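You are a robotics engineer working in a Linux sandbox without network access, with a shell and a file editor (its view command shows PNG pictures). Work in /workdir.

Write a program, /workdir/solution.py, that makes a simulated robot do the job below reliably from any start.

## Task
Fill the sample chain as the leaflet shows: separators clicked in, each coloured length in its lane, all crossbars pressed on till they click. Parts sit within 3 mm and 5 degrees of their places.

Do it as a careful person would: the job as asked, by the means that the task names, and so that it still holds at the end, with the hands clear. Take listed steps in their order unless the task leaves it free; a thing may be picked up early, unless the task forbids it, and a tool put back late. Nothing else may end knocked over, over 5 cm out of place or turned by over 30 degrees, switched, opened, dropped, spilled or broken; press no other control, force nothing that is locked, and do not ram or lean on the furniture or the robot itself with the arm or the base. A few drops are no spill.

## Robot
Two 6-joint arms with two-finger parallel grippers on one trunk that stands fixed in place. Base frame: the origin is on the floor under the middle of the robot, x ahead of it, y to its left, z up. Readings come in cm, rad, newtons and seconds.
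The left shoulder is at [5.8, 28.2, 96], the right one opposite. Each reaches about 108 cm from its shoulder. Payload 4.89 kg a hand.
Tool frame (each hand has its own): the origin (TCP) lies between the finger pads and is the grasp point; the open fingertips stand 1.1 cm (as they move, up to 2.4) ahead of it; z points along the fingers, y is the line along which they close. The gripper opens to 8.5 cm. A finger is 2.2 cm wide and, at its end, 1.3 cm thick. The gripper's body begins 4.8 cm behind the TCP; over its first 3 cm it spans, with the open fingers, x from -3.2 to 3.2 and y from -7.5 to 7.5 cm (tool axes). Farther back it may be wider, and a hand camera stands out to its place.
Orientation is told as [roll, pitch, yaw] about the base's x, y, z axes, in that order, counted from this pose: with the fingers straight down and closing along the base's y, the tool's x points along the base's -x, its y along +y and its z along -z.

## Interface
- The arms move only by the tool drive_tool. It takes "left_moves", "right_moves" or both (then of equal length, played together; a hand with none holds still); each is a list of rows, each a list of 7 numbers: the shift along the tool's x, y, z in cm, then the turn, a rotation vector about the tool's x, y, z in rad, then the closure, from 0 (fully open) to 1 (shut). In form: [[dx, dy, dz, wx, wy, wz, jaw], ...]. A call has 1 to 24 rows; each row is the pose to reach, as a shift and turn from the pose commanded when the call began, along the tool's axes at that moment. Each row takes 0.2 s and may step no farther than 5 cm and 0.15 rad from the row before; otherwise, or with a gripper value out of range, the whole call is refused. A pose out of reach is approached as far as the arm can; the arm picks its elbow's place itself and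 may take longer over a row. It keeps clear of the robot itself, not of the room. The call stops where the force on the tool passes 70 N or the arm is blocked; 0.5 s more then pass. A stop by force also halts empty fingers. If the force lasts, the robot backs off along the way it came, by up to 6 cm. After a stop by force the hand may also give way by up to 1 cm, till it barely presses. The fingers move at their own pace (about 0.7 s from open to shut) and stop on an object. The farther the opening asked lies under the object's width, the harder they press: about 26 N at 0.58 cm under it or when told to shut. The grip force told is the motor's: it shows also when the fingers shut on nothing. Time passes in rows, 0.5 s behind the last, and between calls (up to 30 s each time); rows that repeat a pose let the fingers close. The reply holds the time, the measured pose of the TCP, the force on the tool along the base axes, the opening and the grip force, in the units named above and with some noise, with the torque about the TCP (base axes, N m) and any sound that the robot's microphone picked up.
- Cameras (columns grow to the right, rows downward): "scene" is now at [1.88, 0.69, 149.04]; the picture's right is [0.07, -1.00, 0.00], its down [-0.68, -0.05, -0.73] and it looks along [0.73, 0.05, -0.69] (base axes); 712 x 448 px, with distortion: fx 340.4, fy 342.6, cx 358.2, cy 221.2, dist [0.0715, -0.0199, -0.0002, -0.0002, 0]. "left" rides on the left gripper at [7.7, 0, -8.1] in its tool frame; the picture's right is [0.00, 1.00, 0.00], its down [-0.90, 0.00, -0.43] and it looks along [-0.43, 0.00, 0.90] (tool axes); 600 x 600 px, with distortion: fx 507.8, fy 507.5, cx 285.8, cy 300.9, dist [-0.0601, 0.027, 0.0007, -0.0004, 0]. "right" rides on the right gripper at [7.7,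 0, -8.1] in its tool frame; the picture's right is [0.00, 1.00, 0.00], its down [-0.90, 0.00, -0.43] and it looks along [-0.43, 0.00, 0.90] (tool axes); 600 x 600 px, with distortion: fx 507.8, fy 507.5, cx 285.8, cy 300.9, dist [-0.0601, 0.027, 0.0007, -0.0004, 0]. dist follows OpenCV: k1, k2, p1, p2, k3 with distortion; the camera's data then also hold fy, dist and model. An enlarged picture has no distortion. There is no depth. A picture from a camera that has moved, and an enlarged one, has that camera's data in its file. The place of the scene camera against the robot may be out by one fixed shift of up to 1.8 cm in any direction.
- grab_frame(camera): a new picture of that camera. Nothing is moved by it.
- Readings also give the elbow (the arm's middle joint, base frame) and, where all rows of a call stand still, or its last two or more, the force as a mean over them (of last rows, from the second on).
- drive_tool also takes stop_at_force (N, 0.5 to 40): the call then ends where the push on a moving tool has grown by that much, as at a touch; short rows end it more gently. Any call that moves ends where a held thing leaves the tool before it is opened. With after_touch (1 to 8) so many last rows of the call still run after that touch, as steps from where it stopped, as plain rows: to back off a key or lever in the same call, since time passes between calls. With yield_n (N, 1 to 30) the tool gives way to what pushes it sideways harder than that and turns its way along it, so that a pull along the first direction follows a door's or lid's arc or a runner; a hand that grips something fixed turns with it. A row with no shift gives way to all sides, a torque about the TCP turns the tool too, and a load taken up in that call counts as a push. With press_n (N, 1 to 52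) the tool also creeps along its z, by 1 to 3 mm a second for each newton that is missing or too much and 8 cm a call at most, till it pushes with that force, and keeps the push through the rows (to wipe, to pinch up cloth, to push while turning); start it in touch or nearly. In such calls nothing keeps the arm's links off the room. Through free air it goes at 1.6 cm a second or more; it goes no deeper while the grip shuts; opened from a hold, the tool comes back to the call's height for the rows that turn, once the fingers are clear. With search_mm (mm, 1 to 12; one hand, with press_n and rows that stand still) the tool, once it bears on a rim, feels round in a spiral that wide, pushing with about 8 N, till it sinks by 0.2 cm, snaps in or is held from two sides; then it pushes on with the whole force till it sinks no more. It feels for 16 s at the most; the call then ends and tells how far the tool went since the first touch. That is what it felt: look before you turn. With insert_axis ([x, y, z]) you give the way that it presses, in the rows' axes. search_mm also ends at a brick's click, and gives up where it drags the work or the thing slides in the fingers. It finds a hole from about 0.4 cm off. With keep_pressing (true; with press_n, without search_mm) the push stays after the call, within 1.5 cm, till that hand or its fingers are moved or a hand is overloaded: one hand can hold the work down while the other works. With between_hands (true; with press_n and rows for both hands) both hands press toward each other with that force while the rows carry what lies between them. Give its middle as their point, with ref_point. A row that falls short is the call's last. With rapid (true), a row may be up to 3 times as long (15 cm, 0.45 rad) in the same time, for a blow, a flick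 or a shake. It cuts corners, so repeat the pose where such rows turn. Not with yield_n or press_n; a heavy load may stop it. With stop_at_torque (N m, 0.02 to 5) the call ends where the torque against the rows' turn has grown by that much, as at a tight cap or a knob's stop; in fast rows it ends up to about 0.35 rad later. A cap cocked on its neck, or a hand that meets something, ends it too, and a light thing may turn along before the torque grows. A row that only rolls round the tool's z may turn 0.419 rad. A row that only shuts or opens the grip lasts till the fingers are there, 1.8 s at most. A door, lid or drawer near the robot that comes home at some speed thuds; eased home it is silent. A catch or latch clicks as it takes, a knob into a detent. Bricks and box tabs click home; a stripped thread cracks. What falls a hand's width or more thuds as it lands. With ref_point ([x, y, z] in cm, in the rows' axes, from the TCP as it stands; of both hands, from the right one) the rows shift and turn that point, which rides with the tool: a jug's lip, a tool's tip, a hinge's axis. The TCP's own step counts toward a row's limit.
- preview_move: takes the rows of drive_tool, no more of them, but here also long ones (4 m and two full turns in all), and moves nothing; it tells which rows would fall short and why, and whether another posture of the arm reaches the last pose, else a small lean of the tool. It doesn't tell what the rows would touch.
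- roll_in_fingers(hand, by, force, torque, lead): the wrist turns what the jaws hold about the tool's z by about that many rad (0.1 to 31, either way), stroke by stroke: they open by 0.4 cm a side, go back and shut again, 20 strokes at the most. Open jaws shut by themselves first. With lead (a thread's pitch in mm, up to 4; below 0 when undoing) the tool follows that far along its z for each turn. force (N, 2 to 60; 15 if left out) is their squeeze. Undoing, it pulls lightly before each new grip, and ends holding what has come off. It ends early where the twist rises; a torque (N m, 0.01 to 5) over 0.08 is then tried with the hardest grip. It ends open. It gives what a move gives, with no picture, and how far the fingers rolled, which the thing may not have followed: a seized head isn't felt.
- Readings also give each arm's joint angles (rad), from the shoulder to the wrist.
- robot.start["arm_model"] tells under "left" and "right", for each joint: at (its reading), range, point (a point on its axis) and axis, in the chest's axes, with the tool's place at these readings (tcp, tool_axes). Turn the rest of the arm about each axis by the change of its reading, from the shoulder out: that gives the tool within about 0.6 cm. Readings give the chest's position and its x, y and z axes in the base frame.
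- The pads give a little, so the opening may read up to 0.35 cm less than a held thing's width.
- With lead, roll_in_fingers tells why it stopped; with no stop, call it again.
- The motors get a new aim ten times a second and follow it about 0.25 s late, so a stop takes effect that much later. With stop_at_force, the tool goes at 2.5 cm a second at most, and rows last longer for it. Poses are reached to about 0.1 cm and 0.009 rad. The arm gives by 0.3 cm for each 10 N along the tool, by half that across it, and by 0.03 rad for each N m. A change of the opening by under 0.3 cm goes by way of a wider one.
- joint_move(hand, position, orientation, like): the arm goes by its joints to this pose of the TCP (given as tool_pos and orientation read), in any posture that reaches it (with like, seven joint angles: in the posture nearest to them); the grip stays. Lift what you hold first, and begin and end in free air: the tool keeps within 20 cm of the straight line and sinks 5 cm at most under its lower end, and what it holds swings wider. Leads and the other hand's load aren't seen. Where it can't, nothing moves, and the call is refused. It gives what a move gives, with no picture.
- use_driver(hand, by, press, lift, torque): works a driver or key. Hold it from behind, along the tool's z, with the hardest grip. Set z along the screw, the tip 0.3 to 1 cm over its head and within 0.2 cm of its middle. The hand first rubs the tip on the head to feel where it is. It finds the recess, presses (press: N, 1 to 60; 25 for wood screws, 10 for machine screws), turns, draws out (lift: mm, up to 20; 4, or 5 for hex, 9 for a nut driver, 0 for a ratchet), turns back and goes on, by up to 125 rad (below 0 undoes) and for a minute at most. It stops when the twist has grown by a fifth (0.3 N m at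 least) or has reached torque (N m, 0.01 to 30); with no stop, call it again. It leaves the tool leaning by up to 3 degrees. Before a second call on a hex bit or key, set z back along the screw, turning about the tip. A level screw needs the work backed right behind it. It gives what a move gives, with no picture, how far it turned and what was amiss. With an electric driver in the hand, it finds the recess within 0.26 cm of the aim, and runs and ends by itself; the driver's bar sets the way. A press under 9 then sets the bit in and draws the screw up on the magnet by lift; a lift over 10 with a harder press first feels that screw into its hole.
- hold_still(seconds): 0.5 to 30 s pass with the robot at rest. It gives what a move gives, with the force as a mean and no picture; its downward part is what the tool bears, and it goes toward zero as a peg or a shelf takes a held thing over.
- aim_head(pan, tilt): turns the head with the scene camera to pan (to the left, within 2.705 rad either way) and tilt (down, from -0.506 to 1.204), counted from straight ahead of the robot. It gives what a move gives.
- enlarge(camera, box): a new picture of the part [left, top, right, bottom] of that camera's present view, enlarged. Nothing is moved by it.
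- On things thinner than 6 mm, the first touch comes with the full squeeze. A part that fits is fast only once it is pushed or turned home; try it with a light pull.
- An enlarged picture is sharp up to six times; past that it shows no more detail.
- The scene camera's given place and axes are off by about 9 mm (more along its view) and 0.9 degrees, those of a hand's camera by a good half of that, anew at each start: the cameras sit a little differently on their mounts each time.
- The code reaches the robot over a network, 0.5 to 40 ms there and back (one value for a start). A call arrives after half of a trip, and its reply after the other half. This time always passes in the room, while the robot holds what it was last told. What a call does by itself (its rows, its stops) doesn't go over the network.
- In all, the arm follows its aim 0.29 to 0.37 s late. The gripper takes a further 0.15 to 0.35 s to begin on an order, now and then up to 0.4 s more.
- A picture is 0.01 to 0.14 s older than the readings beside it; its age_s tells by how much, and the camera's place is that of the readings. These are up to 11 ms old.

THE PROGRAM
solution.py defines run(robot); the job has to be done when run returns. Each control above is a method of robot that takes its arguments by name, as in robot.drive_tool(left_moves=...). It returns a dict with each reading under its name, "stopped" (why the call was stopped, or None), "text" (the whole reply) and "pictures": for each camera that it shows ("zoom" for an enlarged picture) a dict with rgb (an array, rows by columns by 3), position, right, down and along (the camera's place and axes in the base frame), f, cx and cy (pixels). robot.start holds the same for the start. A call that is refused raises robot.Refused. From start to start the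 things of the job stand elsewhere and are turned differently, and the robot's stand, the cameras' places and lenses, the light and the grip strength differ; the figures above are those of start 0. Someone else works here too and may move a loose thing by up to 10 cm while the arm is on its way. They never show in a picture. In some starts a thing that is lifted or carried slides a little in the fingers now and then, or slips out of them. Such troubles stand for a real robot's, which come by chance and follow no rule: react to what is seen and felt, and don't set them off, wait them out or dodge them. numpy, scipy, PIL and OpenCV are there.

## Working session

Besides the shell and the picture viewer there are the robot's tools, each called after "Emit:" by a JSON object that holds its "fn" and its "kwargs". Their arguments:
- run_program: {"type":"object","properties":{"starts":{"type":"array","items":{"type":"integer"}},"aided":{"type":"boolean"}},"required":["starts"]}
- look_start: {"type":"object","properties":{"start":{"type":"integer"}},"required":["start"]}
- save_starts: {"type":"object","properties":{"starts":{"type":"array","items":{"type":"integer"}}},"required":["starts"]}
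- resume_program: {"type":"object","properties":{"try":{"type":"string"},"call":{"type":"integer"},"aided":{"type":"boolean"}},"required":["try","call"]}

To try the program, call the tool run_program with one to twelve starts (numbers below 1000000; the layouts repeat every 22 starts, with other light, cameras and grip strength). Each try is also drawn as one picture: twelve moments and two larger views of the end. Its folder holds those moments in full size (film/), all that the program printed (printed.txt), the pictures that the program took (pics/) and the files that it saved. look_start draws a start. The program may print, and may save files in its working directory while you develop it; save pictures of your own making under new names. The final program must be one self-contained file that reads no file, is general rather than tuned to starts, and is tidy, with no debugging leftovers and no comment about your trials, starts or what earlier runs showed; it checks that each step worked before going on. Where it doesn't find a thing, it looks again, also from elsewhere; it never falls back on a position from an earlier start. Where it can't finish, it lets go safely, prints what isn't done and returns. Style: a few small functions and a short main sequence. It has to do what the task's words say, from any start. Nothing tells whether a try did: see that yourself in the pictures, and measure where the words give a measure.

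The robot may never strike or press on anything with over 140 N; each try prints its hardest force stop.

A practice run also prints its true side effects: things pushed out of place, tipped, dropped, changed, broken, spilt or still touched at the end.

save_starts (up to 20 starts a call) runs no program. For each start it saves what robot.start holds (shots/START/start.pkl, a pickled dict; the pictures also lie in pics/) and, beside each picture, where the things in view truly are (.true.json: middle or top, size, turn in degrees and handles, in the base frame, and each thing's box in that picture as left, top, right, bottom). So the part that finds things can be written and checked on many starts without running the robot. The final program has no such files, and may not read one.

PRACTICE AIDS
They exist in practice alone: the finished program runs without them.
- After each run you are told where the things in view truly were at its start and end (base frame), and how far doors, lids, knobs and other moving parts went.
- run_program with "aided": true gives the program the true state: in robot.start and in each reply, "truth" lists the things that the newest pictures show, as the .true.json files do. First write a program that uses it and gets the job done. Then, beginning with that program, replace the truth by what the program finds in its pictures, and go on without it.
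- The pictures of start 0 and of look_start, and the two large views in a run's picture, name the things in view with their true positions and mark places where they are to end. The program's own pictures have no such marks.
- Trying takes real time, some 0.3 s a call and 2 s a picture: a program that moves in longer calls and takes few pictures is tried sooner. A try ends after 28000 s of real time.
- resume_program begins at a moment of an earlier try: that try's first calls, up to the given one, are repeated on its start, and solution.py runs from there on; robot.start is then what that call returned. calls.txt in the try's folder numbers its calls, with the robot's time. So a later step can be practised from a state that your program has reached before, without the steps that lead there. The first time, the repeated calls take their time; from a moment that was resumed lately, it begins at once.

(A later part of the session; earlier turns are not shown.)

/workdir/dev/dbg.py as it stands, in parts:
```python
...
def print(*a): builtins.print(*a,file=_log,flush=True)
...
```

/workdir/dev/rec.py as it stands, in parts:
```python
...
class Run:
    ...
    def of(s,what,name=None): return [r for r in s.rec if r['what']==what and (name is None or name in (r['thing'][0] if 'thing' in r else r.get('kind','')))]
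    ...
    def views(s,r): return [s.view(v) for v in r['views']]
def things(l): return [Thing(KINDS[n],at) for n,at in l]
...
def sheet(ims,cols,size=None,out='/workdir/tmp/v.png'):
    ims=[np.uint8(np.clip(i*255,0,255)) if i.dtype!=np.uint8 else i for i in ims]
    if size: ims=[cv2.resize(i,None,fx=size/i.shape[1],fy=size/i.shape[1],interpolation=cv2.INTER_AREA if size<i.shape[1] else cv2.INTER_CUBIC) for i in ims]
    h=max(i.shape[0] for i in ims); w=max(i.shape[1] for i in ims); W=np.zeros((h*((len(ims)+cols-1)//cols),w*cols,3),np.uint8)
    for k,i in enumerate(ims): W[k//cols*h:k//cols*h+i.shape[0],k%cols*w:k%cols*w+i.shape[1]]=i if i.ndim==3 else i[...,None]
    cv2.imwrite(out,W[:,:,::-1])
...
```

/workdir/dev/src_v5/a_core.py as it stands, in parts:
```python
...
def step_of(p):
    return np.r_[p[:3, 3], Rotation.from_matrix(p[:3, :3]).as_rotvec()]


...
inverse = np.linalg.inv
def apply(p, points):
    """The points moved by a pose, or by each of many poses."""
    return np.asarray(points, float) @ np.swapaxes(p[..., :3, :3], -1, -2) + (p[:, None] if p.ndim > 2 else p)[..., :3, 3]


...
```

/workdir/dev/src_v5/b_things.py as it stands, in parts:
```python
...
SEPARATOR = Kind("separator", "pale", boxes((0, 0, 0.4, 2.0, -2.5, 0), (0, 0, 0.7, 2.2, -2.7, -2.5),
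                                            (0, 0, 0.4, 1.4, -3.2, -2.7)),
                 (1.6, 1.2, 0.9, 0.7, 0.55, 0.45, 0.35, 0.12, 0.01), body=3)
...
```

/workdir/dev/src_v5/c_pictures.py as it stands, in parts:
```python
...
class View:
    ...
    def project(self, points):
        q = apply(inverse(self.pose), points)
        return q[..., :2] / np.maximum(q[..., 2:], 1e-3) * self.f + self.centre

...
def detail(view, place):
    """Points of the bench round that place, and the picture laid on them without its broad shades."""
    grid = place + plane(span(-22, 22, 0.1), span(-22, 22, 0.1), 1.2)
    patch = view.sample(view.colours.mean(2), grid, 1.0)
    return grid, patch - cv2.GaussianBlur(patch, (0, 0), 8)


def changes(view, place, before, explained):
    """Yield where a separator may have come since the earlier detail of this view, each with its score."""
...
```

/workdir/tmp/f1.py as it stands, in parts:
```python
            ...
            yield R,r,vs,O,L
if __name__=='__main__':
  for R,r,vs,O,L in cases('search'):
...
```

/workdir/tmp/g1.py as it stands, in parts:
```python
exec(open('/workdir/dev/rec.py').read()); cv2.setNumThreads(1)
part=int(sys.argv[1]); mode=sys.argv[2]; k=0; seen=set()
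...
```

Emit:
{"fn": "run_program", "kwargs": {"starts": [1,4,7,8,12,13,15,16], "aided": true}}

```text
start 1: the program ran to its end; ended at 965 s after 428 calls; force stops 0; side effects: none; picture: runs/020_start1/film.png
truly, at the start (base frame, cm): orange servo cable sample middle [90.5, -1.3, 76.2], turned -104.0 degrees; blue air hose sample middle [97.5, -3.1, 76.0], turned -104.0 degrees; grey control cable sample middle [94.0, -2.2, 76.1], turned -104.0 degrees; green encoder cable sample middle [87.0, -0.5, 76.0], turned -104.0 degrees; separator middle [81.5, 26.4, 76.3], turned -63.0 degrees; separator middle [84.0, 21.4, 76.3], turned -63.0 degrees; separator middle [85.5, 28.4, 76.3], turned -63.0 degrees; separator middle [88.0, 23.4, 76.3], turned -63.0 degrees; separator middle [89.5, 30.5, 76.3], turned -63.0 degrees; separator middle [92.0, 25.4, 76.3], turned -63.0 degrees; crossbar middle [78.7, -32.5, 75.7], turned -34.0 degrees; crossbar middle [84.7, -37.1, 75.7], turned 166.0 degrees; crossbar middle [64.2, -33.8, 74.6], turned -1.0 degrees; crossbar middle [95.3, -42.0, 75.7], turned 162.0 degrees; crossbar middle [95.0, -25.0, 74.6], turned -61.0 degrees; crossbar stand middle [86.1, -37.4, 74.9], turned -98.0 degrees
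truly, at the end (base frame, cm): orange servo cable sample middle [90.5, -1.3, 76.2], turned -104.0 degrees; blue air hose sample middle [97.5, -3.1, 76.0], turned -104.0 degrees; grey control cable sample middle [94.0, -2.2, 76.1], turned -104.0 degrees; green encoder cable sample middle [87.0, -0.5, 76.0], turned -104.0 degrees; separator middle [81.5, 26.4, 76.3], turned -63.0 degrees; separator middle [76.9, -2.5, 75.3], turned -90.0 degrees; separator middle [85.5, 28.4, 76.3], turned -63.0 degrees; separator middle [88.0, 23.4, 76.3], turned -63.0 degrees; separator middle [76.1, -10.6, 76.7], turned -90.0 degrees; separator middle [92.0, 25.4, 76.3], turned -63.0 degrees; crossbar middle [78.7, -32.5, 75.7], turned -34.0 degrees; crossbar middle [84.7, -37.1, 75.7], turned 166.0 degrees; crossbar middle [64.2, -33.8, 74.6], turned -1.0 degrees; crossbar middle [95.3, -42.0, 75.7], turned 162.0 degrees; crossbar middle [95.0, -25.0, 74.6], turned -61.0 degrees; cable rest middle [92.3, -1.8, 75.0], turned -104.0 degrees
seated 1 calls 428 retries []

start 4: the program ran to its end; ended at 1248 s after 520 calls; force stops 0; side effects: none; picture: runs/020_start4/film.png
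truly, at the start (base frame, cm): orange servo cable sample middle [88.2, 7.5, 76.2], turned -89.0 degrees; blue air hose sample middle [95.4, 7.6, 76.0], turned -89.0 degrees; grey control cable sample middle [100.8, -0.4, 74.7], turned -91.0 degrees; green encoder cable sample middle [84.6, 7.4, 76.0], turned -89.0 degrees; separator middle [67.3, 41.3, 76.3], turned -87.0 degrees; separator middle [67.7, 35.7, 76.3], turned -87.0 degrees; separator middle [71.8, 41.5, 76.3], turned -87.0 degrees; separator middle [72.1, 35.9, 76.3], turned -87.0 degrees; separator middle [76.3, 41.8, 76.3], turned -87.0 degrees; separator middle [76.6, 36.2, 76.3], turned -87.0 degrees; crossbar middle [67.6, -13.6, 75.2], turned 107.0 degrees; crossbar middle [81.9, -37.2, 74.6], turned 149.0 degrees; crossbar middle [64.4, -25.8, 74.6], turned -25.0 degrees; crossbar middle [88.1, -18.2, 74.6], turned -110.0 degrees; crossbar middle [97.4, -34.4, 74.6], turned 150.0 degrees; separator stand middle [72.0, 38.7, 74.6], turned -87.0 degrees
truly, at the end (base frame, cm): orange servo cable sample middle [88.2, 7.5, 76.2], turned -89.0 degrees; blue air hose sample middle [95.4, 7.6, 76.0], turned -89.0 degrees; grey control cable sample middle [100.8, -0.4, 74.7], turned -91.0 degrees; green encoder cable sample middle [84.6, 7.4, 76.0], turned -89.0 degrees; separator middle [67.3, 41.3, 76.3], turned -87.0 degrees; separator middle [76.2, -3.1, 75.3], turned -90.0 degrees; separator middle [71.8, 41.5, 76.3], turned -87.0 degrees; separator middle [72.1, 36.0, 76.3], turned -87.0 degrees; separator middle [76.3, 41.8, 76.3], turned -87.0 degrees; separator middle [76.6, 36.2, 76.3], turned -87.0 degrees; crossbar middle [74.4, 27.1, 74.6], turned 90.0 degrees; crossbar middle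 [64.4, -25.8, 74.6], turned -25.0 degrees; crossbar middle [88.1, -18.2, 74.6], turned -110.0 degrees; crossbar middle [97.4, -34.4, 74.6], turned 150.0 degrees; crossbar stand middle [80.0, -25.0, 74.9], turned -90.0 degrees; cable rest middle [90.0, 7.5, 75.0], turned -89.0 degrees
seated 0 calls 520 retries []

start 7: the program ran to its end; ended at 1016 s after 449 calls; force stops 0; side effects: none; picture: runs/020_start7/film.png
truly, at the start (base frame, cm): orange servo cable sample middle [92.8, 13.6, 76.2], turned -91.0 degrees; blue air hose sample middle [100.0, 13.5, 76.0], turned -91.0 degrees; grey control cable sample middle [96.4, 13.6, 76.1], turned -91.0 degrees; green encoder cable sample middle [89.2, 13.7, 76.0], turned -91.0 degrees; separator middle [69.8, 48.4, 76.3], turned -56.0 degrees; separator middle [73.0, 43.8, 76.3], turned -56.0 degrees; separator middle [73.5, 50.9, 76.3], turned -56.0 degrees; separator middle [76.7, 46.3, 76.3], turned -56.0 degrees; separator middle [77.3, 53.5, 76.3], turned -56.0 degrees; separator middle [80.4, 48.8, 76.3], turned -56.0 degrees; crossbar middle [95.8, -10.7, 74.6], turned -151.0 degrees; crossbar middle [61.5, -6.4, 74.6], turned -5.0 degrees; crossbar middle [81.9, -23.1, 75.7], turned 177.0 degrees; crossbar middle [74.4, -4.5, 75.2], turned -108.0 degrees; crossbar middle [102.3, -20.2, 74.6], turned -92.0 degrees; separator stand middle [75.1, 48.6, 74.6], turned -56.0 degrees
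truly, at the end (base frame, cm): orange servo cable sample middle [92.8, 13.6, 76.2], turned -91.0 degrees; blue air hose sample middle [100.0, 13.5, 76.0], turned -91.0 degrees; grey control cable sample middle [96.4, 13.6, 76.1], turned -91.0 degrees; green encoder cable sample middle [89.2, 13.7, 76.0], turned -91.0 degrees; separator middle [69.8, 48.4, 76.3], turned -56.0 degrees; separator middle [76.8, 12.6, 75.3], turned -90.0 degrees; separator middle [73.5, 51.0, 76.3], turned -56.0 degrees; separator middle [76.7, 46.3, 76.3], turned -56.0 degrees; separator middle [77.3, 53.5, 76.3], turned -56.0 degrees; separator middle [80.4, 48.9, 76.3], turned -56.0 degrees; crossbar middle [95.8, -10.7, 74.6], turned -151.0 degrees; crossbar middle [61.5, -6.4, 74.6], turned -5.0 degrees; crossbar middle [81.9, -23.1, 75.7], turned 177.0 degrees; crossbar middle [76.4, -6.9, 74.6], turned -90.0 degrees; crossbar middle [102.3, -20.2, 74.6], turned -92.0 degrees; cable rest middle [94.6, 13.6, 75.0], turned -91.0 degrees
seated 0 calls 449 retries []

start 8: the program ran to its end; ended at 1130 s after 470 calls; force stops 0; side effects: none; picture: runs/020_start8/film.png
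truly, at the start (base frame, cm): orange servo cable sample middle [90.3, 1.5, 76.2], turned -104.0 degrees; blue air hose sample middle [97.3, -0.2, 76.0], turned -104.0 degrees; grey control cable sample middle [93.8, 0.6, 76.1], turned -104.0 degrees; green encoder cable sample middle [86.8, 2.3, 76.0], turned -104.0 degrees; separator middle [69.7, 37.4, 76.3], turned -103.0 degrees; separator middle [68.4, 31.9, 76.3], turned -103.0 degrees; separator middle [74.1, 36.4, 76.3], turned -103.0 degrees; separator middle [72.8, 30.9, 76.3], turned -103.0 degrees; separator middle [78.4, 35.4, 76.3], turned -103.0 degrees; separator middle [77.2, 29.9, 76.3], turned -103.0 degrees; crossbar middle [65.8, -24.8, 74.9], turned 91.0 degrees; crossbar middle [98.0, -25.8, 74.6], turned -126.0 degrees; crossbar middle [71.9, -30.1, 75.1], turned -102.0 degrees; crossbar middle [86.1, -41.7, 74.6], turned -113.0 degrees; crossbar middle [87.5, -29.9, 75.7], turned -1.0 degrees; separator stand middle [73.4, 33.6, 74.6], turned -103.0 degrees
truly, at the end (base frame, cm): orange servo cable sample middle [90.3, 1.5, 76.2], turned -104.0 degrees; blue air hose sample middle [97.3, -0.2, 76.0], turned -104.0 degrees; grey control cable sample middle [93.8, 0.6, 76.1], turned -104.0 degrees; green encoder cable sample middle [86.8, 2.3, 76.0], turned -104.0 degrees; separator middle [69.7, 37.4, 76.3], turned -103.0 degrees; separator middle [68.4, 31.9, 76.3], turned -103.0 degrees; separator middle [74.1, 36.4, 76.3], turned -103.0 degrees; separator middle [72.8, 30.9, 76.3], turned -103.0 degrees; separator middle [76.3, -8.0, 75.3], turned -90.0 degrees; separator middle [77.2, 29.9, 76.3], turned -103.0 degrees; crossbar middle [65.8, -24.8, 74.9], turned 91.0 degrees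; crossbar middle [98.0, -25.8, 74.6], turned -126.0 degrees; crossbar middle [71.9, -30.1, 75.1], turned -102.0 degrees; crossbar middle [86.1, -41.7, 74.6], turned -113.0 degrees; crossbar middle [87.5, -29.9, 75.7], turned -1.0 degrees; cable rest middle [92.1, 1.0, 75.0], turned -104.0 degrees
seated 0 calls 470 retries []

start 12: the program ran to its end; ended at 1055 s after 452 calls; force stops 0; side effects: none; picture: runs/020_start12/film.png
truly, at the start (base frame, cm): orange servo cable sample middle [89.2, -6.2, 76.2], turned -101.0 degrees; blue air hose sample middle [96.2, -7.6, 76.0], turned -101.0 degrees; grey control cable sample middle [92.7, -6.9, 76.1], turned -101.0 degrees; green encoder cable sample middle [85.6, -5.5, 76.0], turned -101.0 degrees; separator middle [73.3, 31.4, 76.3], turned -123.0 degrees; separator middle [70.2, 26.7, 76.3], turned -123.0 degrees; separator middle [77.0, 28.9, 76.3], turned -123.0 degrees; separator middle [74.0, 24.2, 76.3], turned -123.0 degrees; separator middle [80.8, 26.5, 76.3], turned -123.0 degrees; separator middle [77.7, 21.8, 76.3], turned -123.0 degrees; crossbar middle [68.5, -36.5, 75.7], turned 8.0 degrees; crossbar middle [74.4, -42.4, 75.6], turned -155.0 degrees; crossbar middle [70.6, -26.2, 74.6], turned 90.0 degrees; crossbar middle [83.6, -48.4, 74.6], turned 149.0 degrees; crossbar middle [93.3, -37.7, 74.9], turned 51.0 degrees; crossbar stand middle [78.9, -37.5, 74.9], turned -81.0 degrees
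truly, at the end (base frame, cm): orange servo cable sample middle [89.2, -6.2, 76.2], turned -101.0 degrees; blue air hose sample middle [96.2, -7.6, 76.0], turned -101.0 degrees; grey control cable sample middle [92.7, -6.9, 76.1], turned -101.0 degrees; green encoder cable sample middle [85.6, -5.5, 76.0], turned -101.0 degrees; separator middle [73.3, 31.4, 76.3], turned -123.0 degrees; separator middle [70.2, 26.7, 76.3], turned -123.0 degrees; separator middle [77.0, 28.9, 76.3], turned -123.0 degrees; separator middle [74.0, 24.3, 76.3], turned -123.0 degrees; separator middle [76.9, -8.0, 75.3], turned -90.0 degrees; separator middle [76.1, -10.6, 76.7], turned -90.0 degrees; crossbar middle [68.5, -36.5, 75.7], turned 8.0 degrees; crossbar middle [74.4, -42.4, 75.6], turned -155.0 degrees; crossbar middle [70.6, -26.2, 74.6], turned 90.0 degrees; crossbar middle [83.6, -48.4, 74.6], turned 149.0 degrees; crossbar middle [93.3, -37.7, 74.9], turned 51.0 degrees; cable rest middle [90.9, -6.5, 75.0], turned -101.0 degrees
seated 1 calls 452 retries []

start 13: the program ran to its end; ended at 930 s after 407 calls; force stops 0; side effects: none; picture: runs/020_start13/film.png
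truly, at the start (base frame, cm): orange servo cable sample middle [96.0, 20.6, 76.2], turned -83.0 degrees; blue air hose sample middle [103.2, 21.4, 76.0], turned -83.0 degrees; grey control cable sample middle [99.6, 21.0, 76.1], turned -83.0 degrees; green encoder cable sample middle [92.4, 20.2, 76.0], turned -83.0 degrees; separator middle [73.8, 49.8, 76.3], turned -98.0 degrees; separator middle [73.0, 44.3, 76.3], turned -98.0 degrees; separator middle [78.2, 49.1, 76.3], turned -98.0 degrees; separator middle [77.4, 43.6, 76.3], turned -98.0 degrees; separator middle [82.7, 48.5, 76.3], turned -98.0 degrees; separator middle [81.9, 42.9, 76.3], turned -98.0 degrees; crossbar middle [99.1, -16.8, 75.7], turned 169.0 degrees; crossbar middle [71.8, -18.8, 74.6], turned 169.0 degrees; crossbar middle [73.4, -7.9, 74.9], turned 61.0 degrees; crossbar middle [86.8, -16.1, 75.7], turned -8.0 degrees; crossbar middle [100.4, -1.6, 74.6], turned -111.0 degrees; separator stand middle [77.8, 46.4, 74.6], turned -98.0 degrees
truly, at the end (base frame, cm): orange servo cable sample middle [96.0, 20.6, 76.2], turned -83.0 degrees; blue air hose sample middle [103.2, 21.4, 76.0], turned -83.0 degrees; grey control cable sample middle [99.6, 21.0, 76.1], turned -83.0 degrees; green encoder cable sample middle [92.4, 20.2, 76.0], turned -83.0 degrees; separator middle [73.8, 49.8, 76.3], turned -98.0 degrees; separator middle [73.0, 44.3, 76.3], turned -98.0 degrees; separator middle [78.2, 49.2, 76.3], turned -98.0 degrees; separator middle [77.4, 43.7, 76.3], turned -98.0 degrees; separator middle [76.3, 31.9, 75.3], turned -95.0 degrees; separator middle [81.9, 43.0, 76.3], turned -98.0 degrees; crossbar middle [99.1, -16.8, 75.7], turned 169.0 degrees; crossbar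 middle [71.8, -18.8, 74.6], turned 169.0 degrees; crossbar middle [73.4, -7.9, 74.9], turned 61.0 degrees; crossbar middle [86.8, -16.1, 75.7], turned -8.0 degrees; crossbar middle [100.4, -1.6, 74.6], turned -111.0 degrees; separator stand middle [77.8, 46.4, 74.6], turned -98.0 degrees
seated 0 calls 407 retries []

start 15: the program ran to its end; ended at 748 s after 313 calls; force stops 0; side effects: none; picture: runs/020_start15/film.png
truly, at the start (base frame, cm): orange servo cable sample middle [89.5, 6.9, 76.2], turned -88.0 degrees; blue air hose sample middle [96.7, 7.1, 76.0], turned -88.0 degrees; grey control cable sample middle [101.6, 17.2, 74.7], turned -91.0 degrees; green encoder cable sample middle [85.9, 6.8, 76.0], turned -88.0 degrees; separator middle [82.8, 38.8, 76.3], turned -121.0 degrees; separator middle [79.8, 34.0, 76.3], turned -121.0 degrees; separator middle [86.6, 36.4, 76.3], turned -121.0 degrees; separator middle [83.7, 31.7, 76.3], turned -121.0 degrees; separator middle [90.4, 34.1, 76.3], turned -121.0 degrees; separator middle [87.5, 29.3, 76.3], turned -121.0 degrees; crossbar middle [64.5, -21.3, 74.6], turned 39.0 degrees; crossbar middle [77.2, -14.8, 75.2], turned 124.0 degrees; crossbar middle [80.0, -25.0, 75.7], turned 0.0 degrees; crossbar middle [85.4, -34.6, 74.9], turned 3.0 degrees; crossbar middle [98.5, -19.8, 74.6], turned 145.0 degrees; crossbar stand middle [80.0, -25.0, 74.9], turned -90.0 degrees
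truly, at the end (base frame, cm): orange servo cable sample middle [89.5, 6.9, 76.2], turned -88.0 degrees; blue air hose sample middle [96.7, 7.1, 76.0], turned -88.0 degrees; grey control cable sample middle [101.6, 17.2, 74.7], turned -91.0 degrees; green encoder cable sample middle [85.9, 6.8, 76.0], turned -88.0 degrees; separator middle [82.8, 38.8, 76.3], turned -121.0 degrees; separator middle [79.8, 34.0, 76.3], turned -121.0 degrees; separator middle [86.6, 36.4, 76.3], turned -121.0 degrees; separator middle [83.7, 31.7, 76.3], turned -121.0 degrees; separator middle [70.3, 12.4, 75.7], turned 25.0 degrees; separator middle [87.5, 29.3, 76.3], turned -121.0 degrees; crossbar middle [64.5, -21.3, 74.6], turned 39.0 degrees; crossbar middle [77.2, -14.8, 75.2], turned 124.0 degrees; crossbar middle [80.0, -25.0, 75.7], turned 0.0 degrees; crossbar middle [85.4, -34.6, 74.9], turned 3.0 degrees; crossbar middle [98.5, -19.8, 74.6], turned 145.0 degrees; cable rest middle [91.3, 7.0, 75.0], turned -88.0 degrees
seated 0 calls 313 retries []

start 16: the program ran to its end; ended at 952 s after 426 calls; force stops 0; side effects: none; picture: runs/020_start16/film.png
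truly, at the start (base frame, cm): orange servo cable sample middle [92.3, 4.1, 76.2], turned -95.0 degrees; blue air hose sample middle [99.5, 3.5, 76.0], turned -95.0 degrees; grey control cable sample middle [95.9, 3.8, 76.1], turned -95.0 degrees; green encoder cable sample middle [88.7, 4.5, 76.0], turned -95.0 degrees; separator middle [65.6, 35.3, 76.3], turned -82.0 degrees; separator middle [66.4, 29.8, 76.3], turned -82.0 degrees; separator middle [70.1, 36.0, 76.3], turned -82.0 degrees; separator middle [70.9, 30.4, 76.3], turned -82.0 degrees; separator middle [74.5, 36.6, 76.3], turned -82.0 degrees; separator middle [75.3, 31.1, 76.3], turned -82.0 degrees; crossbar middle [64.2, -35.8, 74.6], turned 16.0 degrees; crossbar middle [92.7, -28.3, 74.9], turned -179.0 degrees; crossbar middle [85.0, -41.6, 74.6], turned -97.0 degrees; crossbar middle [98.7, -33.7, 74.6], turned -20.0 degrees; crossbar middle [64.6, -22.4, 74.6], turned -148.0 degrees; separator stand middle [70.5, 33.2, 74.6], turned -82.0 degrees
truly, at the end (base frame, cm): orange servo cable sample middle [92.3, 4.1, 76.2], turned -95.0 degrees; blue air hose sample middle [99.5, 3.5, 76.0], turned -95.0 degrees; grey control cable sample middle [95.9, 3.8, 76.1], turned -95.0 degrees; green encoder cable sample middle [88.7, 4.5, 76.0], turned -95.0 degrees; separator middle [65.6, 35.2, 76.3], turned -82.0 degrees; separator middle [76.9, 8.8, 75.3], turned -90.0 degrees; separator middle [70.1, 35.9, 76.3], turned -82.0 degrees; separator middle [76.1, -5.6, 76.7], turned -90.0 degrees; separator middle [74.5, 36.5, 76.3], turned -82.0 degrees; separator middle [75.3, 31.0, 76.3], turned -82.0 degrees; crossbar middle [64.2, -35.8, 74.6], turned 16.0 degrees; crossbar middle [92.7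, -28.3, 74.9], turned -179.0 degrees; crossbar middle [85.0, -41.6, 74.6], turned -97.0 degrees; crossbar middle [98.7, -33.7, 74.6], turned -20.0 degrees; crossbar middle [64.6, -22.4, 74.6], turned -148.0 degrees; cable rest middle [94.1, 4.0, 75.0], turned -95.0 degrees
seated 1 calls 426 retries []
```

```bash
cd /workdir; for d in runs/020_start*; do grep -hE "TRIAL|part failed|no drag" $d/log.txt | sed -e "s/^/${d:14} /" -e 's/None//g' -e 's/array//g' -e 's/TRIAL//' | cut -c1-260; done | sort -k2,4 | tr -s ' '
```

```text
1 foot d0.08 u0.04 no at [2.17 2.65] z0 1.66 tipz 1.66 Fz 0.5 w 2.10 2.10 grip 0.4 0.1 low [1.11 2.57 1.3 ] 94 high [1.11 2.57 1.3 ] 94 
12 foot d0.08 u0.04 no at [ 2.53 -2.94] z0 1.63 tipz 1.63 Fz 0.3 w 2.16 2.16 grip 0.0 0.0 low [ 1.52 -2.95 1.3 ] 94 high [ 1.52 -2.95 1.3 ] 94 
13 foot d0.08 u0.04 no at [-2.15 8.42] z0 1.57 tipz 1.57 Fz 0.7 w 2.12 2.12 grip 0.0 0.1 low [-1.19 8.48 1.3 ] 94 high [-1.19 8.48 1.3 ] 94 
16 foot d0.08 u0.04 no at [2.34 8.62] z0 1.61 tipz 1.61 Fz 0.7 w 2.16 2.16 grip 0.1 0.1 low [1.27 8.73 1.3 ] 94 high [1.27 8.73 1.3 ] 94 
4 foot d0.08 u0.04 no at [ 2.23 -8.09] z0 1.60 tipz 1.57 Fz -0.2 w 2.16 2.16 grip 0.1 0.1 low [ 1.26 -8.07 1.3 ] 94 high [ 1.26 -8.07 1.3 ] 94 
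7 foot d0.08 u0.04 no at [ 0.12 -2.68] z0 1.55 tipz 1.59 Fz 0.1 w 2.09 2.09 grip 0.7 0.0 low [-0.85 -2.54 1.3 ] 94 high [-0.85 -2.54 1.3 ] 94 
8 foot d0.08 u0.04 no at [ 2.14 -8.15] z0 1.62 tipz 1.61 Fz 1.1 w 2.12 2.12 grip 0.0 0.1 low [ 1.14 -8.13 1.3 ] 94 high [ 1.14 -8.13 1.3 ] 94 
1 foot d0.15 u0.00 no at [2.18 2.64] z0 1.64 tipz 1.65 Fz 1.5 w 2.07 2.07 grip 0.0 0.0 low [1.11 2.67 1.3 ] 94 high [1.11 2.67 1.3 ] 94 
12 foot d0.15 u0.00 no at [ 2.49 -2.94] z0 1.62 tipz 1.62 Fz 0.3 w 2.09 2.09 grip 0.1 0.0 low [ 1.42 -2.95 1.3 ] 94 high [ 1.42 -2.95 1.3 ] 94 
13 foot d0.15 u0.00 UP+HELD at [0.32 8.52] z0 1.58 tipz 1.57 Fz 1.4 w 2.12 2.12 grip 1.2 1.0 low [1.31 8.48 2.2 ] 93 high [1.21 8.48 6.8 ] 94 
16 foot d0.15 u0.00 no at [2.36 8.62] z0 1.62 tipz 1.62 Fz 1.2 w 1.96 1.96 grip 0.4 0.1 low [1.27 8.73 1.3 ] 94 high [1.27 8.73 1.3 ] 94 
4 foot d0.15 u0.00 no at [ 2.25 -8.06] z0 1.59 tipz 1.60 Fz 1.1 w 2.06 2.06 grip 0.2 0.1 low [ 1.16 -7.97 1.3 ] 94 high [ 1.16 -7.97 1.3 ] 94 
7 foot d0.15 u0.00 no at [ 2.08 -2.33] z0 1.55 tipz 1.55 Fz 2.1 w 2.05 2.05 grip 0.6 0.1 low [ 1.05 -2.34 1.3 ] 94 high [ 1.05 -2.34 1.3 ] 94 
8 foot d0.15 u0.00 no at [ 2.18 -8.16] z0 1.59 tipz 1.59 Fz 0.5 w 2.07 2.07 grip 0.1 0.1 low [ 1.14 -8.13 1.3 ] 94 high [ 1.14 -8.13 1.3 ] 94 
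1 foot d0.15 u0.06 no at [2.22 2.65] z0 1.65 tipz 1.66 Fz 0.5 w 2.04 2.04 grip 0.5 0.0 low [1.21 2.67 1.3 ] 94 high [1.21 2.67 1.3 ] 94 
12 foot d0.15 u0.06 no at [ 2.51 -2.92] z0 1.63 tipz 1.68 Fz -0.1 w 2.07 2.07 grip 0.0 0.1 low [ 1.52 -2.95 1.3 ] 94 high [ 1.52 -2.95 1.3 ] 94 
13 foot d0.15 u0.06 UP at [-2.55 7.97] z0 1.57 tipz 1.56 Fz 0.1 w 2.12 2.08 grip 1.0 0.0 low [-1.59 7.98 2.3 ] 94 high [-2.3 16.88 1.3 ] 94 
16 foot d0.15 u0.06 no at [2.35 8.6 ] z0 1.63 tipz 1.64 Fz 0.9 w 2.04 2.04 grip 0.2 0.0 low [1.27 8.73 1.3 ] 94 high [1.27 8.73 1.3 ] 94 
4 foot d0.15 u0.06 no at [ 2.19 -7.89] z0 1.58 tipz 1.64 Fz 2.6 w 2.14 2.06 grip 1.5 0.0 low [ 1.16 -7.97 1.3 ] 94 high [ 1.16 -7.97 1.3 ] 94 
7 foot d0.15 u0.06 no at [ 2.15 -2.35] z0 1.57 tipz 1.57 Fz 1.0 w 2.04 2.04 grip 0.4 0.2 low [ 1.15 -2.33 1.3 ] 94 high [ 1.15 -2.33 1.3 ] 94 
8 foot d0.15 u0.06 no at [ 2.14 -8.18] z0 1.62 tipz 1.64 Fz 0.0 w 2.09 2.09 grip 0.1 0.1 low [ 1.14 -8.13 1.3 ] 94 high [ 1.14 -8.13 1.3 ] 94 
1 foot d0.25 u0.02 no at [0.15 2.85] z0 1.66 tipz 1.70 Fz 1.9 w 1.95 1.91 grip 0.9 0.1 low [-0.88 2.88 1.3 ] 94 high [-0.88 2.88 1.3 ] 94 
12 foot d0.25 u0.02 no at [-0.17 -2.86] z0 1.62 tipz 1.67 Fz 3.4 w 1.93 1.91 grip 0.2 0.0 low [-1.18 -2.97 1.3 ] 94 high [-1.18 -2.97 1.3 ] 94 
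13 foot d0.25 u0.02 no at [-2.16 8.52] z0 1.57 tipz 1.62 Fz 0.5 w 1.96 1.96 grip 0.1 0.1 low [-1.19 7.88 1.3 ] 94 high [-1.19 7.88 1.3 ] 94 
16 foot d0.25 u0.02 no at [-0.35 8.57] z0 1.62 tipz 1.66 Fz 2.6 w 1.91 1.91 grip 0.3 0.2 low [-1.43 8.64 1.3 ] 94 high [-1.43 8.64 1.3 ] 94 
4 foot d0.25 u0.02 no at [ 2.24 -7.96] z0 1.58 tipz 1.61 Fz 2.3 w 1.97 1.97 grip 0.5 0.1 low [ 1.16 -7.97 1.3 ] 94 high [ 1.16 -7.97 1.3 ] 94 
7 foot d0.25 u0.02 no at [ 2.16 -2.45] z0 1.56 tipz 1.60 Fz 0.9 w 1.99 1.99 grip 0.2 0.0 low [ 1.15 -2.33 1.3 ] 94 high [ 1.15 -2.33 1.3 ] 94 
8 foot d0.25 u0.02 no at [ 2.11 -8.13] z0 1.61 tipz 1.66 Fz 2.1 w 1.95 1.95 grip 0.0 0.1 low [ 1.04 -8.03 1.3 ] 94 high [ 1.04 -8.03 1.3 ] 94 
1 length d0.15 r0.10 no at [1.2 2.66] z0 1.28 tipz 1.28 Fz 1.6 w 3.15 3.09 grip 2.0 0.1 low [1.21 2.67 1.3 ] 94 high [1.21 2.67 1.3 ] 94 
12 length d0.15 r0.10 no at [ 1.48 -2.98] z0 1.29 tipz 1.28 Fz 0.3 w 3.16 3.09 grip 2.3 0.0 low [ 1.52 -3.05 1.3 ] 94 high [ 1.52 -3.05 1.3 ] 94 
13 length d0.15 r0.10 UP+HELD at [-1.28 8.5 ] z0 1.20 tipz 1.21 Fz 1.7 w 3.20 3.20 grip 4.2 3.7 low [-1.29 8.48 2.2 ] 93 high [-1.29 8.38 6.8 ] 93 
15 length d0.15 r0.10 UP at [-1.18 2.57] z0 1.26 tipz 1.25 Fz 1.4 w 3.19 4.59 grip 4.0 0.0 low [-1.06 2.68 2.3 ] 93 high [-3.15 7.38 1.7 ] 107 stopped in row 3 (left hand): the held thing left the tool; the commanded pose is now the measured one
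16 length d0.15 r0.10 no at [1.35 8.68] z0 1.87 tipz 1.81 Fz -0.3 w 3.08 3.08 grip 0.1 0.1 low [1.27 8.73 1.3 ] 94 high [1.27 8.73 1.3 ] 94 
4 length d0.15 r0.10 no at [ 1.11 -8.07] z0 1.83 tipz 1.79 Fz 0.5 w 3.09 3.10 grip 0.5 0.1 low [ 1.06 -8.07 1.3 ] 94 high [ 1.06 -8.07 1.3 ] 94 
7 length d0.15 r0.10 no at [ 1.12 -2.39] z0 1.83 tipz 1.79 Fz 0.8 w 3.05 3.05 grip 0.1 0.1 low [ 1.15 -2.43 1.3 ] 94 high [ 1.15 -2.43 1.3 ] 94 
8 length d0.15 r0.10 no at [ 1.19 -8.06] z0 1.84 tipz 1.82 Fz 0.4 w 2.99 3.03 grip 0.0 0.1 low [ 1.14 -8.13 1.3 ] 94 high [ 1.14 -8.13 1.3 ] 94 
1 length d0.20 r0.14 no at [1.16 2.63] z0 1.94 tipz 1.88 Fz -0.3 w 3.00 3.00 grip 0.1 0.1 low [1.11 2.67 1.3 ] 94 high [1.11 2.67 1.3 ] 94 
12 length d0.20 r0.14 no at [ 1.34 -2.97] z0 1.39 tipz 1.34 Fz 1.5 w 2.96 2.96 grip 0.3 0.1 low [ 1.52 -2.95 1.3 ] 94 high [ 1.52 -2.95 1.3 ] 94 
13 length d0.20 r0.14 no at [-1.21 8.45] z0 1.76 tipz 1.71 Fz -0.3 w 2.99 2.99 grip 0.1 0.1 low [-1.09 8.48 1.3 ] 94 high [-1.09 8.48 1.3 ] 94 
16 length d0.20 r0.14 no at [1.34 8.69] z0 1.54 tipz 1.47 Fz 0.6 w 3.03 3.03 grip 0.0 0.1 low [1.37 8.73 1.3 ] 94 high [1.37 8.73 1.3 ] 94 
4 length d0.20 r0.14 no at [ 1.18 -7.86] z0 1.98 tipz 1.93 Fz 0.2 w 3.01 3.01 grip 0.0 0.1 low [ 1.16 -7.97 1.3 ] 94 high [ 1.16 -7.97 1.3 ] 94 
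7 length d0.20 r0.14 no at [ 1.16 -2.34] z0 1.94 tipz 1.89 Fz -0.7 w 3.01 3.01 grip 0.1 0.1 low [ 1.15 -2.43 1.3 ] 94 high [ 1.15 -2.43 1.3 ] 94 
8 length d0.20 r0.14 no at [ 1.17 -8.06] z0 2.04 tipz 1.98 Fz -0.9 w 2.96 3.02 grip 0.1 0.1 low [ 1.14 -8.13 1.3 ] 94 high [ 1.14 -8.13 1.3 ] 94 
1 length d0.30 r0.10 UP+HELD at [1.17 2.65] z0 1.28 tipz 1.27 Fz -0.6 w 3.20 3.20 grip 9.2 9.5 low [1.21 2.67 2.2 ] 94 high [1.02 2.87 6.7 ] 94 
12 length d0.30 r0.10 no at [ 1.19 -2.98] z0 1.32 tipz 1.37 Fz 2.1 w 3.00 2.91 grip 2.3 0.2 low [ 1.32 -2.96 1.3 ] 94 high [ 1.32 -2.96 1.3 ] 94 
13 length d0.30 r0.10 no at [-1.23 8.03] z0 1.21 tipz 1.29 Fz 3.9 w 2.78 2.89 grip 1.2 0.0 low [-1.49 7.98 1.3 ] 94 high [-1.49 7.98 1.3 ] 94 stopped in row 4 (left hand): the held thing left the tool; the commanded pose is now the measured one 
15 length d0.30 r0.10 UP+HELD at [-1.22 2.55] z0 1.23 tipz 1.24 Fz 1.6 w 3.21 3.21 grip 7.3 7.4 low [-1.26 2.48 2.2 ] 94 high [-1.56 2.38 6.6 ] 94 
16 length d0.30 r0.10 no at [1.2 8.67] z0 1.46 tipz 1.39 Fz 1.3 w 2.91 2.89 grip 0.4 0.1 low [1.27 8.73 1.3 ] 94 high [1.27 8.73 1.3 ] 94 
4 length d0.30 r0.10 no at [ 1.26 -8. ] z0 1.85 tipz 1.80 Fz 1.3 w 2.93 2.93 grip 0.0 0.0 low [ 1.26 -8.07 1.3 ] 94 high [ 1.26 -8.07 1.3 ] 94 
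7 length d0.30 r0.10 no at [ 1.12 -2.29] z0 1.83 tipz 1.80 Fz 0.9 w 2.91 2.91 grip 0.1 0.2 low [ 1.15 -2.33 1.3 ] 94 high [ 1.15 -2.33 1.3 ] 94 
8 length d0.30 r0.10 no at [ 1.18 -8.07] z0 1.74 tipz 1.66 Fz -0.3 w 2.94 2.94 grip 0.1 0.0 low [ 1.14 -8.13 1.3 ] 94 high [ 1.14 -8.13 1.3 ] 94 
1 pivot sq0.08 w 6.2 z0 1.00 stop 1 pad 1.87 [-0.8 -0.5 1.6] [(([3.41, 2.57, 1.3 ]), 94, ([-0.4, 0.2, 0.6]), ), (([3.41, 2.57, 1.3 ]), 94, ([-0.8, -0.3, -0.4]), )] end pad 4.97 False [3.41 2.57 1.3 ] 94 free [3.41 2.57 1.3 ] 94
12 pivot sq0.08 w 6.5 z0 1.01 stop 1 pad 1.86 [-1.2 -0.2 1.2] [(([ 3.42, -2.95, 1.3 ]), 94, ([ 0.1, -0.3, -0.2]), ), (([ 3.42, -2.95, 1.3 ]), 94, ([-0.4, 0.1, 0.5]), )] end pad 4.94 False [ 3.42 -2.95 1.3 ] 94 free [ 3.42 -2.95 1.3 ] 94
16 pivot sq0.08 w 6.5 z0 1.04 stop 1 pad 1.74 [-1. -0.1 0.6] [(([3.37, 8.82, 1.3 ]), 94, ([-0.7, 1.1, 0.3]), ), (([3.37, 8.82, 1.3 ]), 94, ([-0.1, 0.6, 0.2]), )] end pad 4.80 False [3.37 8.82 1.3 ] 94 free [3.37 8.82 1.3 ] 94
4 pivot sq0.08 w 6.3 z0 1.00 stop 1 pad 1.85 [-0.6 -0.5 2.7] [(([ 3.36, -7.97, 1.3 ]), 94, ([-0.1, 0.9, -0.5]), ), (([ 3.36, -7.97, 1.3 ]), 94, ([0. , 0.4, 0.2]), )] end pad 4.96 False [ 3.36 -7.97 1.3 ] 94 free [ 3.36 -7.97 1.3 ] 94
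7 pivot sq0.08 w 6.3 z0 0.97 stop 1 pad 1.94 [-0.7 -0.4 1.1] [(([ 3.45, -2.43, 1.3 ]), 94, ([-0.7, -0.3, -0.5]), ), (([ 3.45, -2.43, 1.3 ]), 94, ([ 0.3, -0.1, -0.2]), )] end pad 5.05 False [ 3.45 -2.43 1.3 ] 94 free [ 3.45 -2.43 1.3 ] 94
8 pivot sq0.20 w 6.5 z0 1.00 stop 1 pad 1.49 [-2. 0.2 2.8] [(([ 3.24, -8.02, 1.3 ]), 94, ([-0.1, 0.1, 0.8]), ), (([ 3.24, -8.02, 1.3 ]), 94, ([0.2, 0.2, 0.1]), )] end pad 4.59 False [ 3.24 -8.02 1.3 ] 94 free [ 3.24 -8.02 1.3 ] 94
13 part failed not found
15 part failed not found
```

```bash
cd /workdir
cat > tmp/g2.py <<'EOF'
exec(open('/workdir/dev/rec.py').read())
def case(R,r):
    ref=next(d for d in R.of('detail') if np.allclose(d['place'],r['place']) and d['n']<r['n'])
    return R.views(ref)[0],R.views(r)[0]
if __name__=='__main__':
    ims=[]
    for name,n in eval(sys.argv[1]):
        R=Run(name); r=next(r for r in R.of('changes') if r['n']>=n); a,b=case(R,r); g,before=detail(a,r['place']); _,now=detail(b,r['place'])
        print(name,r['n'],step_of(inverse(a.pose)@b.pose))
        im=b.rgb.copy()
        for s,at in itertools.islice(changes(b,r['place'],before,things(r['others'])),4):
            u=b.project(apply(at,SEPARATOR.middle)[None])[0]; cv2.circle(im,tuple(np.int32(u)),25,(255,0,0),1); cv2.putText(im,'%.2f'%s,tuple(np.int32(u+20)),0,.6,(255,0,0),2)
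        ims+=[a.rgb,im,np.uint8(np.clip(128+3*(b.grey-a.grey),0,255))]
    sheet(ims,3,420)
EOF
python3 tmp/g2.py "[('019_start26',365),('019_start29',379),('019_start25',364)]"
```

```text
019_start26 365 [ 0.1  -0.03  0.01 -0.   -0.01 -0.  ]
019_start29 379 [ 0.06 -0.1  -0.08 -0.   -0.01  0.  ]
019_start25 364 [ 0.07  0.05  0.06  0.   -0.    0.  ]
```

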